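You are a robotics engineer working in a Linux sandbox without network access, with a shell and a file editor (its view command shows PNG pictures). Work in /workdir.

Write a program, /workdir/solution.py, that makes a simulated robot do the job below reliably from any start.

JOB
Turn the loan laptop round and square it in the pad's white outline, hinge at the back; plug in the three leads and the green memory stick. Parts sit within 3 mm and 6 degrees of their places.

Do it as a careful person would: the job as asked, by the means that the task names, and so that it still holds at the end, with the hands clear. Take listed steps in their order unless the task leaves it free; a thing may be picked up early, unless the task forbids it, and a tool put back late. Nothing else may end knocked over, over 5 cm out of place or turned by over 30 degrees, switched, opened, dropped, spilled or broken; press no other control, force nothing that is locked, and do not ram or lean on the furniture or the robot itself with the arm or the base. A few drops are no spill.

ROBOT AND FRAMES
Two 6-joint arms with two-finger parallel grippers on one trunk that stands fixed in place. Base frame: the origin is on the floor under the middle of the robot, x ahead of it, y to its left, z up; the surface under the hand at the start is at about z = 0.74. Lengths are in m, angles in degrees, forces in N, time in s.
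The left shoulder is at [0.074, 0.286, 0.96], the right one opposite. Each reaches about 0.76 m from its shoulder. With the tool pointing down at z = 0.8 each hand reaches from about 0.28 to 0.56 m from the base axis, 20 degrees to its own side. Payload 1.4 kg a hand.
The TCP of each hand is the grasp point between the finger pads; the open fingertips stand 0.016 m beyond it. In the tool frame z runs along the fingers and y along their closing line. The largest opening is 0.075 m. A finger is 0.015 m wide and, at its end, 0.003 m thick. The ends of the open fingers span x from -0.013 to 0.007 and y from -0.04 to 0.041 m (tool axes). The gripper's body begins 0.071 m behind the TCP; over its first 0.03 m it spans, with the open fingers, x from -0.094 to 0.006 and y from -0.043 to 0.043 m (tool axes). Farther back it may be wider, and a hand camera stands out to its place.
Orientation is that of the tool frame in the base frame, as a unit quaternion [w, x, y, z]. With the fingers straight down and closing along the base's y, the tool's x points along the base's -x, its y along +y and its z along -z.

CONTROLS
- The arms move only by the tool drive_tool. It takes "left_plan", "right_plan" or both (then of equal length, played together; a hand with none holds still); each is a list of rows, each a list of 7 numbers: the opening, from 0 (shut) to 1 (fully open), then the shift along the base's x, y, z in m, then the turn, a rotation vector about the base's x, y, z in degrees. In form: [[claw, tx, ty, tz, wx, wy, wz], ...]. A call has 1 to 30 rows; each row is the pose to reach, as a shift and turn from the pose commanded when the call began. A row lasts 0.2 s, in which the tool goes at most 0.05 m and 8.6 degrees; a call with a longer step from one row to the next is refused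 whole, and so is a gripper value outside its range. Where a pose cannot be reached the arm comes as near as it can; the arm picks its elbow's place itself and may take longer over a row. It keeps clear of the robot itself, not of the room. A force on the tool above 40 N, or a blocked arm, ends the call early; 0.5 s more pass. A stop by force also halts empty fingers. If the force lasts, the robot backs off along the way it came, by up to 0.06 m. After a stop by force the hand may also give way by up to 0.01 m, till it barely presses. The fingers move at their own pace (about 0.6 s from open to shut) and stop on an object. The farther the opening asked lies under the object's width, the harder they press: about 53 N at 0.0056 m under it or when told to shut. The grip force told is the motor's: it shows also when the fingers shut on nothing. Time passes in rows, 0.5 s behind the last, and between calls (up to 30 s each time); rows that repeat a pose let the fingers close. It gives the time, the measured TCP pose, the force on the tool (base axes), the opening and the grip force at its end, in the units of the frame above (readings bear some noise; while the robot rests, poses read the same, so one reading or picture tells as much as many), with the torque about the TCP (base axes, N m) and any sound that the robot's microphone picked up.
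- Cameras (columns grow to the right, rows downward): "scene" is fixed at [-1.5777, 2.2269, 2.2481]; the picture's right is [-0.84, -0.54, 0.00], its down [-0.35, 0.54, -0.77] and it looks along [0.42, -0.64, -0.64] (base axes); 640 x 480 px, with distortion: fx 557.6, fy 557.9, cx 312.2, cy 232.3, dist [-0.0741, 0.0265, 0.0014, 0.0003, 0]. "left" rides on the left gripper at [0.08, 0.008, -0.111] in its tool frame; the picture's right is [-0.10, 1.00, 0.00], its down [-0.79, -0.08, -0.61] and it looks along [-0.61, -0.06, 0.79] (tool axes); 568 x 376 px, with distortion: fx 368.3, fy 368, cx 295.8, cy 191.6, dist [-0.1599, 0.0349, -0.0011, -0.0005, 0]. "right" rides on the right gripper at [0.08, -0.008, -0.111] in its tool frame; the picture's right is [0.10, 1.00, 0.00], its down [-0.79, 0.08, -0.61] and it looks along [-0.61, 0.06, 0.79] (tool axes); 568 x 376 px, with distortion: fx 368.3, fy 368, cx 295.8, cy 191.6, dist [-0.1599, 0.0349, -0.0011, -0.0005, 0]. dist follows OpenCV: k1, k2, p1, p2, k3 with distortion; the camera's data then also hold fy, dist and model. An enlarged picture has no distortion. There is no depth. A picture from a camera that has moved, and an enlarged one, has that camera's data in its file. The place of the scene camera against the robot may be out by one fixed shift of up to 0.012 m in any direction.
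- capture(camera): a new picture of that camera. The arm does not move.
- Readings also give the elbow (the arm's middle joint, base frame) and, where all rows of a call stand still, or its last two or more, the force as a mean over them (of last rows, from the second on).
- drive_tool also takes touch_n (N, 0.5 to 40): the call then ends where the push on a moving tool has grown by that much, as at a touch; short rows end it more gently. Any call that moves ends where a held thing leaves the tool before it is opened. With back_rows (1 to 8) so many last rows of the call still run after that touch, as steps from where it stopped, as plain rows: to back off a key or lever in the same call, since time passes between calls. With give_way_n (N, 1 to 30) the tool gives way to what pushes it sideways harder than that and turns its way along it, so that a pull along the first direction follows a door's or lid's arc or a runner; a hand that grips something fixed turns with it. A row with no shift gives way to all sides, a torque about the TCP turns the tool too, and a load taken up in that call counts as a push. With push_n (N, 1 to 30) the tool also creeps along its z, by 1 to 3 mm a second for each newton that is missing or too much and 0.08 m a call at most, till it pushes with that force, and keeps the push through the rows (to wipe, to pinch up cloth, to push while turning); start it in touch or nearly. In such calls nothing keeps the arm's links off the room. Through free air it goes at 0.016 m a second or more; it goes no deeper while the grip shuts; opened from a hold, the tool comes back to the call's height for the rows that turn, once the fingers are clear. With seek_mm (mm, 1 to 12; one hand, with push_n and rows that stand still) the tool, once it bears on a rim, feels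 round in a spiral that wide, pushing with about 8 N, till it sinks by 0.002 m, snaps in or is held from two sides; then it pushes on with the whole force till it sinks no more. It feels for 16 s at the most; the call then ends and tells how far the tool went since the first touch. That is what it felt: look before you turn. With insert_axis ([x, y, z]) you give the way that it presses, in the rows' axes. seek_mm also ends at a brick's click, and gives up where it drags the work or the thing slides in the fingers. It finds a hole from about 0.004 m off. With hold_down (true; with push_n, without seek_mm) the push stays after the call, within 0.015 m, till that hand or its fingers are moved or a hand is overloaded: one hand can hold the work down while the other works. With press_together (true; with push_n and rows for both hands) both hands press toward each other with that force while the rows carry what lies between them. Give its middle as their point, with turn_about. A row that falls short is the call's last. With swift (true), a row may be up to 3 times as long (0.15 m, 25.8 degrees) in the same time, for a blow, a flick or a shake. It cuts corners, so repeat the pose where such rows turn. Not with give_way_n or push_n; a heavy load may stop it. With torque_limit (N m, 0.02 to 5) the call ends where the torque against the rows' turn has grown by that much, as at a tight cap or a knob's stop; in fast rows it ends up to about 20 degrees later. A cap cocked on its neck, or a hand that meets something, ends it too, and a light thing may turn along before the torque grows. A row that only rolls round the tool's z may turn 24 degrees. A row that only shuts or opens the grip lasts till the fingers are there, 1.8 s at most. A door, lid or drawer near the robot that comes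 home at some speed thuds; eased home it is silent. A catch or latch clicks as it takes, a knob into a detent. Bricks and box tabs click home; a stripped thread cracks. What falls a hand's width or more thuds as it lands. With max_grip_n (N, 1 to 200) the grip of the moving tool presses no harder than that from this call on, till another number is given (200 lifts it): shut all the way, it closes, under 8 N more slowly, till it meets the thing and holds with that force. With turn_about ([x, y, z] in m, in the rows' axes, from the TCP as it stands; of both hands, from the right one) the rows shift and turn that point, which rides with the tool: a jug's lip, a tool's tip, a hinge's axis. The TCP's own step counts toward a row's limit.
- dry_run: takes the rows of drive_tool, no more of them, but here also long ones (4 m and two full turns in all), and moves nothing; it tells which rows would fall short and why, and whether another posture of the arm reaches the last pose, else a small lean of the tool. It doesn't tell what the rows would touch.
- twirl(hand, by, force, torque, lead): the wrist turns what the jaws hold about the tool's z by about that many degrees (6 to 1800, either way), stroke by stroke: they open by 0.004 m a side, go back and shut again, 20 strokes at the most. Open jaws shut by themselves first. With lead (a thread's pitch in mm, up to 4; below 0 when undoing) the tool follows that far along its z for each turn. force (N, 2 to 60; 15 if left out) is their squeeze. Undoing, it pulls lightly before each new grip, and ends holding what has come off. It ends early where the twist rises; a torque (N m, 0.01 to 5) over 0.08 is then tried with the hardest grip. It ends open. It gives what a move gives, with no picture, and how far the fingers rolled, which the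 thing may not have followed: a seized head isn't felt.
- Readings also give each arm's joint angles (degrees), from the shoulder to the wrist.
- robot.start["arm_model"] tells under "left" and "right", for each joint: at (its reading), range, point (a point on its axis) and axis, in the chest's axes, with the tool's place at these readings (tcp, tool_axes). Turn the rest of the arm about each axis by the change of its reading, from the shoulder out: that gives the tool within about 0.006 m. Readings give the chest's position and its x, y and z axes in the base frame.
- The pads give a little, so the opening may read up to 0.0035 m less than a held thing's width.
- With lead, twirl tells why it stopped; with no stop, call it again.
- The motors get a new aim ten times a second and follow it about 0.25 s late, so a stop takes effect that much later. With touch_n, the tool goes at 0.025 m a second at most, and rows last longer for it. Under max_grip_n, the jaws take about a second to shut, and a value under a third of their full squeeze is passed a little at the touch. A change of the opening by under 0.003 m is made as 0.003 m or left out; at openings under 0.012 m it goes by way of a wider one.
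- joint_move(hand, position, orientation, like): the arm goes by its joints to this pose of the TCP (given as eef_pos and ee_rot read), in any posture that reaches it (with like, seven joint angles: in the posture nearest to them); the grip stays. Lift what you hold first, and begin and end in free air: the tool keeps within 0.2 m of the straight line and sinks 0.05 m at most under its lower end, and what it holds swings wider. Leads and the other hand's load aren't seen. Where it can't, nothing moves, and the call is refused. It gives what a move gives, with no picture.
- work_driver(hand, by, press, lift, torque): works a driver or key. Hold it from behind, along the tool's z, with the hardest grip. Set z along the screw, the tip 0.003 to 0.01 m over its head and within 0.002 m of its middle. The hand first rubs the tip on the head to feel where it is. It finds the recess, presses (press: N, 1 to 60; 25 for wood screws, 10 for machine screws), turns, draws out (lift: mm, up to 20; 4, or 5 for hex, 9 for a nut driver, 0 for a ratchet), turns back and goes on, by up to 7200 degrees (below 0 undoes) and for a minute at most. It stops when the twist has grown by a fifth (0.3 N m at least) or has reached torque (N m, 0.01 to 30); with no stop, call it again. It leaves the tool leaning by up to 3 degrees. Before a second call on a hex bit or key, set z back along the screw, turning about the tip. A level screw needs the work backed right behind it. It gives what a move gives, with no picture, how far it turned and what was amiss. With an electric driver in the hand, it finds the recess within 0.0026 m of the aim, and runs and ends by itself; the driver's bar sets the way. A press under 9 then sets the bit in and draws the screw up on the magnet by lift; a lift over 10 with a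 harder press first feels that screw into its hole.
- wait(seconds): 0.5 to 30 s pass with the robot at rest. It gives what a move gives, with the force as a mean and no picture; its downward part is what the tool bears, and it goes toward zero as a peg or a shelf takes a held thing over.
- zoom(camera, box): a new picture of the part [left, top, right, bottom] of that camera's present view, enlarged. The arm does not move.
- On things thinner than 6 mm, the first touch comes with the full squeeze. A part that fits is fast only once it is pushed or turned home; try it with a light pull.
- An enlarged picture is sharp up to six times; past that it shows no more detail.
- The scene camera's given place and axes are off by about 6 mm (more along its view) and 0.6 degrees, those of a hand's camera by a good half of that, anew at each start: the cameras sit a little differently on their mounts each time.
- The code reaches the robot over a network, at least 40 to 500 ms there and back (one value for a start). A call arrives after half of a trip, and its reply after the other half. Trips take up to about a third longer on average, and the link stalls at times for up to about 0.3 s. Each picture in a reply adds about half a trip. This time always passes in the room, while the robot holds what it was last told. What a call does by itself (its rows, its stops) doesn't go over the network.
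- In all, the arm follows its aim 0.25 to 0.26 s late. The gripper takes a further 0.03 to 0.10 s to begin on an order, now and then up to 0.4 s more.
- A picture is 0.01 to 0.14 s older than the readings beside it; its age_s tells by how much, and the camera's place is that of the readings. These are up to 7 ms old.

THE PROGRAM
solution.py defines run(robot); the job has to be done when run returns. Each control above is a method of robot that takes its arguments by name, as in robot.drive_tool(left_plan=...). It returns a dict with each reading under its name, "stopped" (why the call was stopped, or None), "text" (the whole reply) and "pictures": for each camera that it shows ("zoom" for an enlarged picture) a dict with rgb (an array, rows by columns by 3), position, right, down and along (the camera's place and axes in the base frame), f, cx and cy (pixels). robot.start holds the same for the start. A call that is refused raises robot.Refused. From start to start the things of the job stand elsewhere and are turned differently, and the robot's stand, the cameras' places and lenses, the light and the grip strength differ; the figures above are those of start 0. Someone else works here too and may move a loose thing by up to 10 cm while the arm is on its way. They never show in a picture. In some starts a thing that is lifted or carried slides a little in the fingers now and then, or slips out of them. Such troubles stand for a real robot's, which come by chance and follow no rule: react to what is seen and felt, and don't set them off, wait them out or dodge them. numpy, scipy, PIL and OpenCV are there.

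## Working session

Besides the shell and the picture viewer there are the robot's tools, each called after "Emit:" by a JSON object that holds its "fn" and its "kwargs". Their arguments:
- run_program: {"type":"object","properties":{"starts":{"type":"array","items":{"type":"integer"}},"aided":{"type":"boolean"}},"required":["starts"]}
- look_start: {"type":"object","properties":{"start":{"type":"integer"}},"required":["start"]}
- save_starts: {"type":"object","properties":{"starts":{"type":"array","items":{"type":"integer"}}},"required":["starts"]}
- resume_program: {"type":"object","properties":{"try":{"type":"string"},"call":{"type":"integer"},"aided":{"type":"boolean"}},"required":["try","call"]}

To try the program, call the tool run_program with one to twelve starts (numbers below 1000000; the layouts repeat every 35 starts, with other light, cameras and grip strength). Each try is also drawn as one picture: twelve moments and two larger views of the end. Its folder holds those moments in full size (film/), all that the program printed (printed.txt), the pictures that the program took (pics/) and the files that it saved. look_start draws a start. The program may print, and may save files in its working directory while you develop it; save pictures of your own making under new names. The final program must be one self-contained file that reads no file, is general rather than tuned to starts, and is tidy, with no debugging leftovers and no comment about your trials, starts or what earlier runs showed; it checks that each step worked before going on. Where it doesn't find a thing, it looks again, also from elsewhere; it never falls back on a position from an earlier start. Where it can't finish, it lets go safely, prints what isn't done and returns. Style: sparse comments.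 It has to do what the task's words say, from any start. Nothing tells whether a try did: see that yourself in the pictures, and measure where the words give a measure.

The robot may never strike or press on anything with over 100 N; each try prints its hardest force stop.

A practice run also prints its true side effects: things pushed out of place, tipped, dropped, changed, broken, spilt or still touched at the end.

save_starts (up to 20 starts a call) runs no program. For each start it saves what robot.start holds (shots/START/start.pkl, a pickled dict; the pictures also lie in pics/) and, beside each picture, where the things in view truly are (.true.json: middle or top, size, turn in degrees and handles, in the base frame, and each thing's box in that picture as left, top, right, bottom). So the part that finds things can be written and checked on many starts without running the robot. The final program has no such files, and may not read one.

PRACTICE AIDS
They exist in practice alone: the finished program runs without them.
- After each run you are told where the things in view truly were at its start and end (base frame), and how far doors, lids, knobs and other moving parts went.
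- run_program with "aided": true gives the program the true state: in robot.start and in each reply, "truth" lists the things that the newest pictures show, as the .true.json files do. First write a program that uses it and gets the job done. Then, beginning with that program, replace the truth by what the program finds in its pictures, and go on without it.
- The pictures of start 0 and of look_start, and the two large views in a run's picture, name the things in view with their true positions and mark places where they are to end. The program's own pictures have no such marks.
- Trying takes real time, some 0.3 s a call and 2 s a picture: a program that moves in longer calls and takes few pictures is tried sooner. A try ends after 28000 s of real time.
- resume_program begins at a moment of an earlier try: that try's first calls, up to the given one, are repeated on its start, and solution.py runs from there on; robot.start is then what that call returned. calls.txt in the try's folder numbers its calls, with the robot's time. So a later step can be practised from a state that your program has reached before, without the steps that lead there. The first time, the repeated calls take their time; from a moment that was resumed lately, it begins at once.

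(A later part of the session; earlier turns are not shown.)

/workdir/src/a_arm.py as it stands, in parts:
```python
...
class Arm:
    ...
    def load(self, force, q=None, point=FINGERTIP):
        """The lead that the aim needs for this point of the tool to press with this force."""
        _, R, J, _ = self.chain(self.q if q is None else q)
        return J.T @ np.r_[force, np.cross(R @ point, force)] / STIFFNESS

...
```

```bash
cd /workdir && ./sh 027_start51 1 4000 "fit \|creep" | grep -A14 "===== black" | head -32 | cut -c1-130; echo; ./sh 027_start73 1 4000 "fit \|creep\| F " | grep -A100 "===== black" | head -90 | cut -c1-150; ./py - <<'E'
import pickle,numpy as np
np.set_printoptions(precision=3,suppress=True,linewidth=200)
for r in ('027_start51','027_start73'):
    log=pickle.load(open(f'/workdir/runs/{r}/log.pkl','rb')); n=0
    for i,(name,kw,rep) in enumerate(log):
        k=[k for k in rep if 'out of reach' in k]
        if k and name!='dry_run' and n<3:
            n+=1; print(r,i,name,rep[k[0]],rep['left_eef_pos'],rep['left_joint angles'],len(kw.get('left_plan',[])),np.array(kw['left_plan'][-1]),log[i-1][2].get('left_joint angles'))
E
```

```text
111 ===== black power lead
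114 look left 1 1 0 lap [-0.2 -0.5] 0.1 true ([-0., -1.], 0.0)
117 TROUBLE
122 look right 1 1 0 lap [-0.2 -0.5] 0.1 true ([-0., -1.], 0.0)
122 ===== black power lead
125 look left 1 1 0 lap [-0.1 -0.5] 0.1 true ([-0., -1.], 0.0)
128 TROUBLE
133 look right 1 1 0 lap [-0.2 -0.6] 0.1 true ([-0., -1.], 0.0)
133 ===== black power lead
136 look left 1 1 0 lap [-0.3 -0.6] 0.1 true ([-0., -1.], 0.0)
138 TROUBLE
143 look right 1 1 0 lap [-0.3 -0.5] 0.1 true ([-0., -1.], 0.0)
143 ===== black power lead
146 look left 1 1 0 lap [-0.3 -0.5] 0.1 true ([-0., -1.], 0.0)
149 TROUBLE
154 look right 1 1 0 lap [-0.3 -0.5] 0.1 true ([-0., -1.], 0.0)
154 ===== yellow network lead
157 look left 1 1 0 lap [-0.4 -0.5] 0.1 true ([-0., -1.], 0.0)
164 look right 1 1 0 lap [-0.4 -0.4] 0.1 true ([-0., -1.], 0.0)
164 scan [-144.7 -291. 286.3] 0.68
167 look right 0 1 0 lap [-0.5 -0.5] 0.1 true ([-0., -1.], 0.0)
168 hover [ 71.2 -321. 4.4] ([ 68. , -317.4, 4.1], -3) ([ 69.9, -320.5, 5. ], -3.0, 90) (30, 0, False)
173 take True 0.014 [ 67.5 -323.2 -0.6] miss [-0.2 -0.9 1.3]
174 look right 1 1 0 lap [-0.4 -0.5] 0.1 true ([-0., -1.], 0.0)
174 held [ 67.8 -317.4 4.1] ([ 69.9, -320.5, 5. ], -3.0, 90) nose [ 40.1 -128. -5.8]
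175 gauged [ 68.8 -317.1 5. ] ([ 69.9, -320.5, 5. ], -3.0, 90)
178 look right 1 1 3 lap [-0.6 0.4] 0.1 true ([-0., -1.], 0.0)

81 ===== black power lead
84 look left 1 1 0 lap [ 0.2 -0.5] -0.1 true ([-0., 0.], 0.0)
87 TROUBLE
92 look right 1 1 0 lap [ 0.1 -0.3] -0.1 true ([-0., 0.], 0.0)
92 ===== black power lead
95 look left 1 1 0 lap [ 0.2 -0.3] -0.1 true ([-0., 0.], 0.0)
98 TROUBLE
103 look right 1 1 0 lap [ 0.1 -0.3] -0.1 true ([-0., 0.], 0.0)
103 ===== black power lead
106 look left 1 1 0 lap [ 0.1 -0.3] -0.1 true ([-0., 0.], 0.0)
109 TROUBLE
114 look right 1 1 0 lap [ 0. -0.3] -0.1 true ([-0., 0.], 0.0)
114 ===== black power lead
117 look left 1 1 0 lap [ 0.1 -0.3] -0.1 true ([-0., 0.], 0.0)
120 TROUBLE
125 look right 1 1 0 lap [ 0. -0.3] -0.1 true ([-0., 0.], 0.0)
125 ===== yellow network lead
128 look left 1 1 0 lap [-0. -0.2] -0.1 true ([-0., 0.], 0.0)
135 look right 1 1 0 lap [-0.2 -0.2] -0.1 true ([-0., 0.], 0.0)
135 scan [-132.9 -293.7 286.2] 0.68
138 look right 1 1 0 lap [-0.4 -0.2] -0.1 true ([-0., 0.], 0.0)
139 hover [ 65.6 -344.9 4.1] ([ 61.1, -341.8, 4. ], -8) ([ 63.8, -343.5, 5. ], -8.0, 90) (30, 0, False)
144 take True 0.0142 [ 60.9 -347.9 -1. ] miss [ 0.6 -1.1 1. ]
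145 look right 1 1 0 lap [-0.4 -0.2] -0.1 true ([-0., 0.], 0.0)
145 held [ 61.8 -341.9 4. ] ([ 63.8, -343.5, 5. ], -8.0, 90) nose [ 37.3 -152.8 -5.6]
146 gauged [ 62.3 -342. 5. ] ([ 63.8, -343.5, 5. ], -8.0, 90)
149 look right 1 1 2 lap [-0.6 0.4] -0.1 true ([-0., 0.], 0.0)
149 held [ 26.4 -216.5 9. ] ([ 28. , -219.5, 8. ], 0.0, 90) nose [ -1.3 -28.6 -3. ]
156 look right 1 1 3 lap [-0.6 0.2] -0.0 true ([-0., 0.], 0.0)
156 held [ 27.7 -195.9 12.6] ([ 28. , -198.5, 13. ], 0.0, 90) nose [-1.6 -7.2 1.7]
164 lined [0. 0.] [-1.9 1.1 -1.2] twist 0 q [ 15.7 38.3 106.1 22.5 60.4 -74.4]
171 PRESS yellow IN [0.4 1. ] [ 0.4 14.9 1. ]
176 look right 1 1 3 lap [-0.2 -1.1] -0.1 true ([-0., 0.], 0.0)
177 seen_home yellow True ([ 30. , -176.5, 11. ], 0.0, 90)
177 ===== white screen lead
180 look left 1 1 0 lap [-0.2 -1.1] -0.1 true ([-0., 0.], 0.0)
187 look right 1 1 0 lap [ 0. -0.9] -0.1 true ([-0., 0.], 0.0)
187 scan [-116.4 -196.7 291.5] 0.69
190 look right 1 1 2 lap [-0. -1.] -0.1 true ([-0., 0.], 0.0)
191 hover [ -38.2 -301.3 3.9] ([ -41.1, -298.3, 3.6], -2) ([ -39.9, -298.3, 4. ], -2.0, 90) (22, 0, False)
196 take True 0.013 [ -42.6 -303.4 -2.2] miss [-1.3 -0. -0.9]
197 look right 1 1 1 lap [-0.2 -0.6] -0.1 true ([-0., 0.], 0.0)
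197 held [ -42.5 -298.3 3.6] ([ -40.9, -298.3, 4. ], -2.0, 90) nose [ -18. -115.4 -6.1]
198 gauged [ -41.3 -297.9 4. ] ([ -40.9, -298.3, 4. ], -2.0, 90)
201 look right 1 1 1 lap [-0.3 -0.4] -0.0 true ([-0., 0.], 0.0)
201 held [ -24.2 -210.7 11.1] ([ -24. , -212.3, 11. ], 0.0, 90) nose [ -2.3 -28.4 0.1]
208 look right 1 1 2 lap [-0.3 -0.5] -0.0 true ([-0., 0.], 0.0)
208 held [ -23. -189.7 14. ] ([ -23. , -190.2, 14. ], 0.0, 90) nose [-0.8 -7. 3. ]
217 lined [0. 0.] [ 0.5 1.1 -0.3] twist 0 q [ 22.9 31.1 117.1 18.3 69.1 -67.1]
226 PRESS white IN [0.6 0.9] [1.1 6.1 0.4]
231 look right 1 1 2 lap [ 0.2 -1.4] -0.0 true ([-0., -1.], 0.0)
232 seen_home white True ([ -21. , -177.2, 11. ], 0.0, 90)
232 ===== green memory stick
235 look left 1 1 0 lap [ 0.2 -1.4] -0.0 true ([-0., -1.], 0.0)
242 look right 1 1 0 lap [ 0.1 -1.4] -0.0 true ([-0., -1.], 0.0)
242 scan [-133.1 -444.4 290.9] 0.64
245 look right 1 1 0 lap [-2.5 0.6] -179.7 true ([-0., -1.], 0.0)
245 hover [-144.4 -310.7 3.8] None ([-166.7, -357. , 4. ], 3.0, 90) (22, 0, False)
250 look right 1 1 0 lap [-2.5 0.6] -179.7 true ([-0., -1.], 0.0)
250 scan [-171.3 -407.2 289.6] 0.49
253 look right 0 0 0 lap [-2.5 0.6] -179.7 true ([-0., -1.], 0.0)
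253 hover [-167.8 -356.3 3.2] None ([-166.7, -357. , 4. ], 3.0, 90) (-25, 0, True)
258 look right 0 0 0 lap [-2.5 0.6] -179.7 true ([-0., -1.], 0.0)
258 scan [-161.7 -306.2 299.6] 0.52
261 look right 0 0 0 lap [-2.5 0.6] -179.7 true ([-0., -1.], 0.0)
262 hover [-167.8 -358.3 3.6] ([-167.7, -357.4, 2.7], 2) ([-166.7, -357. , 4. ], 3.0, 90) (-25, 0, True)
267 take True 0.0519 [-167.2 -353.9 2.2] miss [ 0.8 -1.5 4.5]
275 look right 0 1 0 lap [-2.6 0.6] -179.7 true ([-0., -1.], 0.0)
276 hover [ -66. -285. 4.] ([ -67. , -291.5, 4.2], 0) ([ -66., -291., 4.], 0.0, 90) (30, 0, False)
281 take True 0.0171 [ -67.5 -293.2 -2.4] miss [-0.5 -0.2 -1.6]
282 look right 0 0 0 lap [-2.6 0.6] -179.7 true ([-0., -1.], 0.0)
282 held [ -67.5 -291.5 4.2] ([ -67., -291., 4.], 0.0, 90) nose [140.3 421.2 -5.8]
283 gauged [ -66.9 -292.4 4.1] ([ -67., -291., 4.], 0.0, 90)
283 TROUBLE
291 look right 1 1 0 lap [-4.2 -0.9] -179.9 true ([-0., -1.], 0.0)
297 stroke left 27 130.0 True
300 look left 1 1 0 lap [ 46.7 -10.8] 162.8 true ([ 52., -12.], -17.0)
306 stroke right 24 156.0 True
309 look right 1 1 0 lap [-156.6 -70.5] 31.0 true ([-157., -71.], 31.0)
314 stroke right 5 156.0 True
317 look right 1 1 0 lap [-84.1 10.2] 54.1 true ([-84., 10.], 54.0)
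322 TROUBLE
326 look right 1 1 0 lap [-83.9 10.1] 54.0 true ([-84., 10.], 54.0)
332 stroke left 18 156.0 True
335 look left 1 1 0 lap [ 6.6 83.4] 29.3 true ([ 6., 83.], 29.0)
340 stroke left 105 104.0 True
343 look left 1 1 0 lap [29.6 17.4] 11.8 true ([30., 17.], 12.0)
350 stroke right 30 45.2 True
353 look right 1 1 0 lap [ 5. 13.1] 4.9 true ([ 5., 13.], 5.0)
368 stroke left 107 18.7 True
027_start51 116 drive_tool row 1 (row 1: the arm would meet the other arm; short by 0.005 m and 0.0 degrees) [0.4512, 0.2749, 0.7604] [8.0, 48.0, 0.0, 88.8, 41.5, 100.7, 2.2] 6 [ 0.     0.005 -0.022  0.004 -1.613 -0.662  0.204] [8.0, 48.0, 0.0, 88.8, 41.5, 100.7, 2.2]
027_start51 127 drive_tool row 1 (row 1: the arm would meet the other arm; short by 0.006 m and 0.0 degrees) [0.4517, 0.2762, 0.7622] [8.0, 48.0, 0.0, 88.4, 42.0, 101.1, 2.1] 6 [ 0.     0.005 -0.022  0.004 -1.815 -0.622  0.199] [8.0, 48.0, 0.0, 88.4, 42.1, 101.1, 2.1]
027_start51 137 drive_tool row 3 (row 3: the arm would meet the other arm; short by 0.003 m and 0.0 degrees) [0.451, 0.2763, 0.7632] [7.9, 48.1, 0.0, 87.9, 42.9, 100.9, 2.1] 4 [ 0.    -0.006 -0.003 -0.055  0.185  1.225 -0.083] None
027_start73 86 drive_tool row 4 (row 4: the arm would meet the other arm; short by 0.009 m and 1.0 degrees) [0.5048, 0.2111, 0.7636] [15.8, 55.0, 0.0, 74.0, 43.4, 102.3, -0.5] 6 [ 0.     0.005 -0.024  0.005 -1.912 -0.932 -0.064] [14.7, 55.1, 0.0, 75.2, 43.4, 102.5, -1.5]
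027_start73 97 drive_tool row 4 (row 4: the arm would meet the other arm; short by 0.005 m and 0.0 degrees) [0.5094, 0.2074, 0.7662] [16.1, 55.1, 0.0, 73.1, 43.2, 102.4, 0.1] 6 [ 0.     0.005 -0.024  0.005 -1.91  -0.927 -0.07 ] [14.6, 55.0, 0.0, 75.0, 42.8, 102.6, -1.5]
027_start73 108 drive_tool row 4 (row 4: the arm would meet the other arm; short by 0.008 m and 1.0 degrees) [0.5074, 0.2107, 0.7643] [15.8, 55.1, 0.0, 73.6, 43.2, 102.5, -0.3] 6 [ 0.     0.005 -0.024  0.005 -1.91  -0.94  -0.069] [14.8, 55.1, 0.0, 74.6, 43.2, 102.6, -1.6]
```

```bash
cd /workdir && wc -l src/*.py && cat src/z_main.py
```

```text
  221 src/a_arm.py
  379 src/b_view.py
  174 src/b_wparts.py
  196 src/c_world.py
  136 src/d_look.py
  177 src/e_push.py
  384 src/f_plug.py
   61 src/z_main.py
 1728 total


class Job:
    """The steps in their order; after any trouble it frees the hands, looks again and goes on with what is left."""

    ROUNDS, TRIES = 14, 4

    def __init__(self, robot):
        self.body = Body(robot)
        self.world = World(self.body)
        self.eyes = Eyes(self.body, self.world)
        self.pusher = Pusher(self.eyes)
        self.plugger = Plugger(self.pusher)
        self.begun, self.tries = False, {part: 0 for part in self.world.parts}

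    def attempt(self, step):
        try:
            step()
            return True
        except (Trouble, self.body.robot.Refused) as trouble:
            print('Trouble:', trouble)
            return False

    def square(self, within):
        """Look where the laptop is, and square it if it stands farther off than this."""
        arm = self.body.right
        self.eyes.rest(self.body.left)
        self.eyes.survey(arm, max(0.001, 0.05 * misfit(self.world.laptop)))
        if not self.pusher.squared(within):
            self.pusher.square()

    def work(self):
        if not self.begun:
            self.eyes.begin()
            self.begun = True
            self.pusher.square()
        else:
            self.square(0.002)
        for part in self.world.parts:
            if not part.home and self.tries[part] < self.TRIES:
                self.tries[part] += 1
                self.plugger.plug(part)
        self.square(0.002)
        self.plugger.inspect([part for part in self.world.parts if part.home])

    def run(self):
        for _ in range(self.ROUNDS):
            if self.attempt(self.work):
                break
            self.attempt(self.plugger.free_hands)
        for arm in self.body.arms:
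            self.attempt(lambda: self.eyes.rest(arm))
        if not (self.world.found and self.pusher.squared(0.003)):
            print('Not done: the laptop is not square in the outline.')
        for part in self.world.parts:
            if not part.home:
                print(f'Not done: the {part.name} is not plugged in.')


def run(robot):
    Job(robot).run()
```

```bash
cd /workdir && cat src/c_world.py src/d_look.py
```

```text
class World:
    """A Kalman filter over the pad's place, the laptop's pose and the errors of both arms and their cameras."""

    ORIGIN, YAW, LAPTOP = slice(0, 3), 3, slice(4, 7)
    PLAY = 0.13 * DEG

    def __init__(self, body):
        per_arm = np.r_[np.array([0.8, 0.8, 0.8, 2.2, 2.2, 2.8]) * DEG, [self.PLAY] * 6,
                        np.array([0.05, 0.05, 0.2, 0.2]) * DEG, [0.0028] * 3, [0.25 * DEG] * 3]
        self.P = np.diag(np.r_[0.15, 0.15, 0.002, 0.5 * DEG, 0.1, 0.1, 1.0, per_arm, per_arm] ** 2)
        self.x = np.zeros(len(self.P))
        self.x[self.ORIGIN] = 0.42, 0.145, 0.741
        self.at = {body.left: 7, body.right: 7 + len(per_arm)}
        for at in self.at.values():
            self.x[at + 12:at + 16] = np.array([0.03, 0.03, 0.3, 0.3]) * DEG
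        self.seen_at = {arm: arm.q.copy() for arm in body.arms}
        self.found, self.parts, self.sighted = False, make_parts(), set()

    @property
    def laptop(self):
        return np.r_[self.x[4:6], wrap(self.x[6])]

    @staticmethod
    def sag(arm, q):
        """How each flex term turns the joints under the arm's own weight."""
        tcp, R, J, P = arm.chain(q)
        masses = ((P[1] + P[2]) / 2, 10), ((P[2] + P[3]) / 2, 8), ((P[3] + P[4]) / 2, 4), (tcp + R @ [0.03, 0, -0.11], 9)
        torque = [sum(weight * np.cross(EZ, p - P[j]) @ J[3:, j] for p, weight in masses[j - 1:]) for j in range(1, 5)]
        return np.vstack([np.zeros(4), np.diag(torque), np.zeros(4)])

    def offsets(self, arm, q):
        x = self.x[self.at[arm]:]
        return x[:6] + x[6:12] + self.sag(arm, q) @ x[12:16]

    def to_pad(self, p):
        return (p - self.x[self.ORIGIN]) @ rz(self.x[self.YAW])

    def to_base(self, p):
        return p @ rz(self.x[self.YAW]).T + self.x[self.ORIGIN]

    def tool(self, arm, q=None):
        """Where the tool truly is when the joints read q."""
        q = arm.q if q is None else q
        p, R = arm.chain(q + self.offsets(arm, q))[:2]
        return self.to_pad(p), rz(-self.x[self.YAW]) @ R

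    def tip(self, arm, q=None):
        p, R = self.tool(arm, q)
        return p + R @ FINGERTIP

    def joints(self, arm, p, R):
        """The readings that put the tool at this pose, and their margin to the limits."""
        q, margin = arm.solve(self.to_base(p), rz(self.x[self.YAW]) @ R)
        q = q - self.offsets(arm, q)
        return q, min(margin, (q - arm.limits[:, 0]).min(), (arm.limits[:, 1] - q).min())

    def reach(self, arm, tip, R):
        """The readings that put the fingertips at this place."""
        q, margin = self.joints(arm, tip - R @ FINGERTIP, R)
        if margin < -3 * DEG:
            raise Trouble(f"a place is out of the {arm.hand} hand's reach")
        return np.clip(q, arm.limits[:, 0] + DEG, arm.limits[:, 1] - DEG)

    def place_camera(self, view):
        """Set the view's pose from the state; gives how camera and laptop depend on the state."""
        arm, at = view.arm, self.at[view.arm]
        tcp, R, J, _ = arm.chain(view.q + self.offsets(arm, view.q))
        lever, back = R @ (view.mount + self.x[at + 16:at + 19]), rz(-self.x[self.YAW])
        view.p, view.R = self.to_pad(tcp + lever), back @ R @ rmat(self.x[at + 19:at + 22]) @ view.mount_axes
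        view.laptop = self.laptop
        J = np.vstack([back @ (J[:3] - skew(lever) @ J[3:]), back @ J[3:]])
        H = np.zeros((9, len(self.x)))
        H[:3, :3], H[:6, 3], H[6:, self.LAPTOP] = -back, np.r_[np.cross(view.p, EZ), -EZ], np.eye(3)
        H[:6, at:at + 16] = np.hstack([J, J, J @ self.sag(arm, view.q)])
        H[:3, at + 16:at + 19] = H[3:6, at + 19:at + 22] = back @ R
        return H

    def moved(self, arm):
        """Let the joints' play drift with the way that they have gone since the last picture."""
        keep = 0.97 * np.exp(-norm(arm.q - self.seen_at[arm]) / (25 * DEG))
        i = np.arange(6, 12) + self.at[arm]
        self.x[i] *= keep
        self.P[i] *= keep
        self.P[:, i] *= keep
        self.P[i, i] += (1 - keep ** 2) * self.PLAY ** 2
        self.seen_at[arm] = arm.q.copy()

    def expect_laptop(self, pose, spread):
        """Take the laptop to be at this pose, give or take so many metres."""
        self.x[self.LAPTOP] = pose
        self.P[self.LAPTOP] = self.P[:, self.LAPTOP] = 0
        self.P[self.LAPTOP, self.LAPTOP] = np.diag([1, 1, 40]) * spread ** 2

    def update(self, misses, sigma):
        """Take in a measurement whose misses should be nought, unless it is far off; tells whether it was taken."""
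        def at(x):
            self.x = x
            return np.atleast_1d(misses())

        x = self.x
        r, J = linearise(at, x)
        weight = np.linalg.inv(J @ self.P @ J.T + sigma ** 2 * np.eye(len(r)))
        gain = self.P @ J.T @ weight * (r @ weight @ r < 25)
        self.x, self.P = x - gain @ r, self.P - gain @ J @ self.P
        return gain.any()

    def sight_fingers(self, view):
        """Learn from the fingertips' place in the picture how the camera sits on the hand."""
        pixel, at = fingertip_pixel(view), self.at[view.arm] + 16
        seen = lambda x: view.pixels((FINGERTIP - view.mount - x[:3]) @ rmat(x[3:6]) @ view.mount_axes)
        if pixel is not None and self.update(lambda: seen(self.x[at:]) - pixel, 0.3):
            self.sighted.add(view.arm)

    def align(self, view, start, with_laptop=True):
        """Fit camera and laptop to the picture's edges; gives the new state and how well it fits."""
        H = self.place_camera(view)
        S = H @ self.P @ H.T + 1e-10 * np.eye(9)
        prior, p0, R0, pose0, x = np.linalg.inv(S), view.p, view.R, self.laptop, np.r_[start, 0, 0, 0]
        info, ports = None, list(view.ports.items()) * with_laptop
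        for reach in (14, 14, 10, 6, 4, 3):
            view.p, view.R = p0 + x[:3], rmat(x[3:6]) @ R0
            P, hit, normal, found, kind, group = match_marks(view, pose0 + x[6:], reach)
            for (part, pixel), axis in itertools.product(ports, np.eye(2)):
                P, hit, normal, found, kind, group = (np.append(column, [row], 0) for column, row in zip(
                    (P, hit, normal, found, kind, group), (part.port, pixel, axis, True, PORT, 4)))
            wanted = with_laptop | (kind <= LINE)
            found &= wanted & (np.bincount(group[found], minlength=5) >= [5, 5, 5, 5, 0])[group]

            def misses(y):
                W = np.where(kind[:, None] > LINE, from_laptop(pose0 + y[6:], P), P)
                return ((view.pixels((W - p0 - y[:3]) @ rmat(y[3:6]) @ R0) - hit) * normal).sum(1)

            for _ in range(3):
                r, J = linearise(misses, x)
                scale = reach / 3.5
                slack = 0 if info is None or reach < 6 else 4 * (J @ np.linalg.inv(info) * J).sum(1)
                w = WEIGHT[kind] * found / (1 + r ** 2 / (scale ** 2 + slack)) ** 2 / min(scale, 1.4) ** 2
                info = J.T @ (J * w[:, None]) + prior
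                x = x - np.linalg.solve(info, J.T @ (w * r) + prior @ x)
        good, after, gain = found & (np.abs(r) < 1.6), np.linalg.inv(info), self.P @ H.T @ prior
        hits, due = (np.bincount(group[part], minlength=5) * [1, 1, 1, 1, 8] for part in (good, good | wanted & (kind != FOOT)))
        sound = x @ prior @ x < 70 and (hits + (10 if hits[4] else 4) > 0.6 * due).all() and hits.sum() > 0.7 * due.sum()
        return dict(x=self.x + gain @ x, P=self.P - gain @ (S - after) @ gain.T, sound=sound, pad=hits[:2].sum(),
                    laptop=hits[2:].sum(), score=2 * hits.sum() - due.sum(), both=hits[2:4].min() >= 6 or hits[4] > 16)

    def spread(self):
        """How unsure the laptop's corners are, in metres."""
        return np.sqrt(np.diag(self.P)[self.LAPTOP] @ [1, 1, 0.03])

    def observe(self, view, other):
        """Take in a picture. Its 'placed' tells whether the pad was made out, its 'sound' whether the laptop was too."""
        self.moved(view.arm)
        if view.arm not in self.sighted:
            self.sight_fingers(view)
        H = self.place_camera(view)
        tcp, R, _, P = other.chain(other.q)
        for a, b, radius in ((P[2], P[3], 0.05), (P[3], tcp - 0.09 * R[:, 2], 0.07), (tcp - 0.06 * R[:, 2], tcp, 0.04),
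                             (tcp + R @ [0.08, 0, -0.11], tcp + R @ [-0.06, 0, -0.09], 0.05)):
            view.cover(self.to_pad(a), self.to_pad(b), radius)
        view.boxes = [part.box(part.pose or part.seat(self.laptop)) for part in self.parts if part.pose or part.home]
        pixels = {part: part.port_pixel(view) for part in self.parts if self.found}
        view.ports = {part: pixel for part, pixel in pixels.items() if pixel is not None}
        starts = [np.zeros(6)]
        if (H @ self.P @ H.T)[3:6, 3:6].trace() > (1.2 * DEG) ** 2:
            starts += pad_guesses(view, 0.03 if self.found else 0.2, 2.5 * DEG)
        self.P[self.LAPTOP, self.LAPTOP] += np.diag([1, 1, 40]) * 0.0003 ** 2
        fit = self.found and self.track(view, starts, True) or self.search(view, starts)
        view.sound = bool(fit)
        fit = fit or self.found and self.track(view, starts, False)
        view.placed = bool(fit)
        if fit:
            self.x, self.P, self.found = fit['x'], (fit['P'] + fit['P'].T) / 2, True
        self.place_camera(view)

    def track(self, view, starts, with_laptop):
        fit = max((self.align(view, start, with_laptop) for start in starts), key=lambda fit: fit['score'])
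        return fit['sound'] and fit['pad'] + fit['laptop'] > (20 if len(starts) == 1 else 70) and fit

    def search(self, view, starts):
        """Look for the laptop anywhere on the pad, and either way round."""
        x, P, fits = self.x.copy(), self.P.copy(), []
        for start in starts:
            self.place_camera(view)
            view.p, view.R = view.p + start[:3], rmat(start[3:]) @ view.R
            for pose in [x[self.LAPTOP]] * self.found + laptop_guesses(view):
                for turn in (0, np.pi):
                    self.expect_laptop(pose + [0, 0, turn], 0.015 if self.found else 0.02)
                    fits.append(self.align(view, start))
        self.x, self.P = x, P
        fits.sort(key=lambda fit: -fit['score'])
        if not (fits and fits[0]['sound'] and fits[0]['both'] and fits[0]['pad'] > 30 and fits[0]['laptop'] > 35):
            return None
        rivals = [fit['score'] for fit in fits if abs(wrap(fit['x'][6] - fits[0]['x'][6])) > 0.5]
        return max(rivals, default=-np.inf) < fits[0]['score'] - 20 and fits[0]


def facing(heading, tilt=0.0, roll=0.0):
    """Tool axes: the camera looks toward heading, the fingers lean that way by tilt and to its left by roll."""
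    return rz(heading) @ about(EX, roll) @ about(EY, -tilt) @ DOWN


class Eyes:
    """Takes pictures and keeps the world up to date with them."""

    REST = np.array([0.24, 0.44, 0.93])
    FIRST_LOOKS = ((0.27, 0.2, 1.0), (0.27, 0.08, 0.97), (0.27, 0.33, 0.98), (0.33, 0.2, 0.97), (0.24, 0.14, 0.93))
    RIGHT_LOOKS = ((0.28, -0.03, 0.93), (0.33, -0.1, 0.92), (0.24, 0.03, 0.91), (0.25, -0.12, 0.95))

    def __init__(self, body, world):
        self.body, self.world = body, world
        self.last = {arm: View(body.robot.start['pictures'][arm.hand], arm) for arm in body.arms}

    def other(self, arm):
        return self.body.right if arm is self.body.left else self.body.left

    def resting(self, arm):
        return arm.solve(self.REST * [1, arm.side, 1], DOWN)[0]

    def look(self, arm):
        view = self.last[arm] = View(self.body.robot.capture(camera=arm.hand)['pictures'][arm.hand], arm)
        self.world.observe(view, self.other(arm))
        return view

    def close_up(self, view, P, half_width):
        """An enlarged picture round the point P."""
        (h, w), uv = view.lum.shape, view.project(P)
        half = np.clip(half_width * view.f[0] / ((P - view.p) @ view.R[:, 2]), w / 12, w / 4) * np.array([1, h / w])
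        middle = np.clip(uv, half, [w, h] - half)
        box = [int(round(u)) for u in np.r_[middle - half, middle + half]]
        zoom = View(self.body.robot.zoom(camera=view.arm.hand, box=box)['pictures']['zoom'], view.arm, view)
        self.world.place_camera(zoom)
        return zoom

    def look_over(self, P, worth):
        """Look with the right hand from where it sees most of these points; gives the view and which it shows well."""
        body, world, arm = self.body, self.world, self.body.right
        plan, rated = copy.copy(self.last[arm]), []
        clear = cv2.erode(1 - finger_mask(arm.hand, 0, plan.free.shape).astype(np.uint8), disk(45), borderValue=0) > 0
        shown = lambda view: view.inside(clear, view.project(P)) & (norm(P - view.p, axis=1) < 1.4 * view.p[2])
        middle = worth ** 4 @ P / (worth ** 4).sum()
        for dx, dy, tilt, turn in itertools.product(np.arange(-0.15, 0.1, 0.06), np.arange(-0.12, 0.13, 0.06),
                                                    (-28, -12, 4), (-0.5, 0, 0.5)):
            p = np.r_[middle[:2] + [dx, dy], 0.16]
            way = world.to_base(p) - arm.points[0]
            R = facing(np.arctan2(way[1], way[0]) + turn, tilt * DEG)
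            q, margin = world.joints(arm, p, R)
            if margin > 8 * DEG and world.to_base(p)[0] > 0.22 and p[0] < 0.15 and p[1] < -0.1:
                plan.p, plan.R = p + R @ plan.mount, R @ plan.mount_axes
                rated.append((worth @ shown(plan) / worth.sum() - 0.02 * norm(q - arm.q), q))
        for _, q in sorted(rated, key=lambda item: -item[0])[:30]:
            if body.can_go(arm, q):
                self.travel(arm, q)
                body.grip(arm, 0, hold=1)
                body.anchor(arm, q)
                view = self.look(arm)
                return view, shown(view)
        raise Trouble('the right hand found no place to look from')

    def viewpoints(self, arm):
        """Joint angles from which this hand would see the laptop, best first."""
        world, pose, found = self.world, self.world.laptop, []
        view = copy.copy(self.last[arm])
        view.free = ~finger_mask(arm.hand, arm.claw, view.free.shape)
        away = world.tool(self.other(arm))[0]
        for dx, dy, z, turn, tilt in itertools.product((-0.2, -0.13, -0.06), np.arange(-0.4, 0.41, 0.1),
                                                       (0.16, 0.22), (-0.3, 0.3), (0, -0.35)):
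            p = np.array([pose[0] + dx, pose[1] + dy, z])
            R = facing(np.arctan2(-dy, 0.04 - dx) + turn, tilt)
            q, margin = world.joints(arm, p, R)
            base = world.to_base(p)
            if margin < 5 * DEG or base[0] < 0.22 or arm.side * base[1] < -0.12 or norm((p - away)[:2]) < 0.3:
                continue
            view.p, view.R = p + R @ view.mount, R @ view.mount_axes
            worth = np.ones(4)
            for kind, group, _, W, _, _ in marks_in_view(view, pose):
                weight = (0.2 if kind == FOOT else 1) * (0.35 / norm(W - view.p, axis=1)) ** 2
                worth += np.bincount(group, np.minimum(weight, 1.5), 4)
            found.append((np.array([0.7, 0.7, 1, 1]) @ (1 / worth) + 0.01 * norm(q - arm.q), q))
        return [q for _, q in sorted(found, key=lambda item: item[0])]

    def travel(self, arm, *path, floor=0.06):
        """Go through path, rising first if the fingertips are below floor."""
        p, R = self.world.tool(arm)
        rise = floor - self.world.tip(arm)[2]
        first = [self.world.joints(arm, p + rise * EZ, R)[0]] if rise > 0.005 else []
        self.body.go(arm, *first, *path)

    def rest(self, arm):
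        if norm(arm.q - self.resting(arm)) > 10 * DEG:
            self.travel(arm, self.resting(arm))

    def begin(self):
        """Bring both hands to known places and find the pad and the laptop."""
        body, world = self.body, self.world
        for arm in (body.right, body.left):
            body.anchor(arm, self.resting(arm))
            arm.claw = 0.0
        body.play({arm: [arm.aim] for arm in body.arms}, hold=3)
        for p in self.FIRST_LOOKS:
            body.go(body.left, body.left.solve(np.array(p), DOWN)[0])
            if self.look(body.left).sound:
                break
        else:
            raise Trouble('the pad and the laptop were not found')
        self.rest(body.left)
        corner = world.to_base(np.r_[-OUTLINE, 0])
        for p in np.array(self.RIGHT_LOOKS):
            p[1] += min(corner[1], 0.0)
            body.go(body.right, body.right.solve(p, facing(np.arctan2(corner[1] + 0.06 - p[1], corner[0] + 0.12 - p[0])))[0])
            if self.look(body.right).placed:
                return
        raise Trouble('the right hand could not find the pad')

    def survey(self, arm, spread=0.002):
        """Look from as many places as it takes to be this sure of the laptop."""
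        tried = []
        for _ in range(6):
            fresh = [q for q in self.viewpoints(arm) if all(norm(q - old) > 30 * DEG for old in tried)]
            if not fresh:
                break
            tried.append(fresh[0])
            self.travel(arm, fresh[0])
            self.body.anchor(arm, fresh[0])
            if self.look(arm).sound:
                if self.world.spread() < spread:
                    return
                spread *= 1.5
            elif len(tried) > 1:
                self.world.expect_laptop(self.world.laptop, 0.015)
        raise Trouble('the laptop could not be seen well enough')
```

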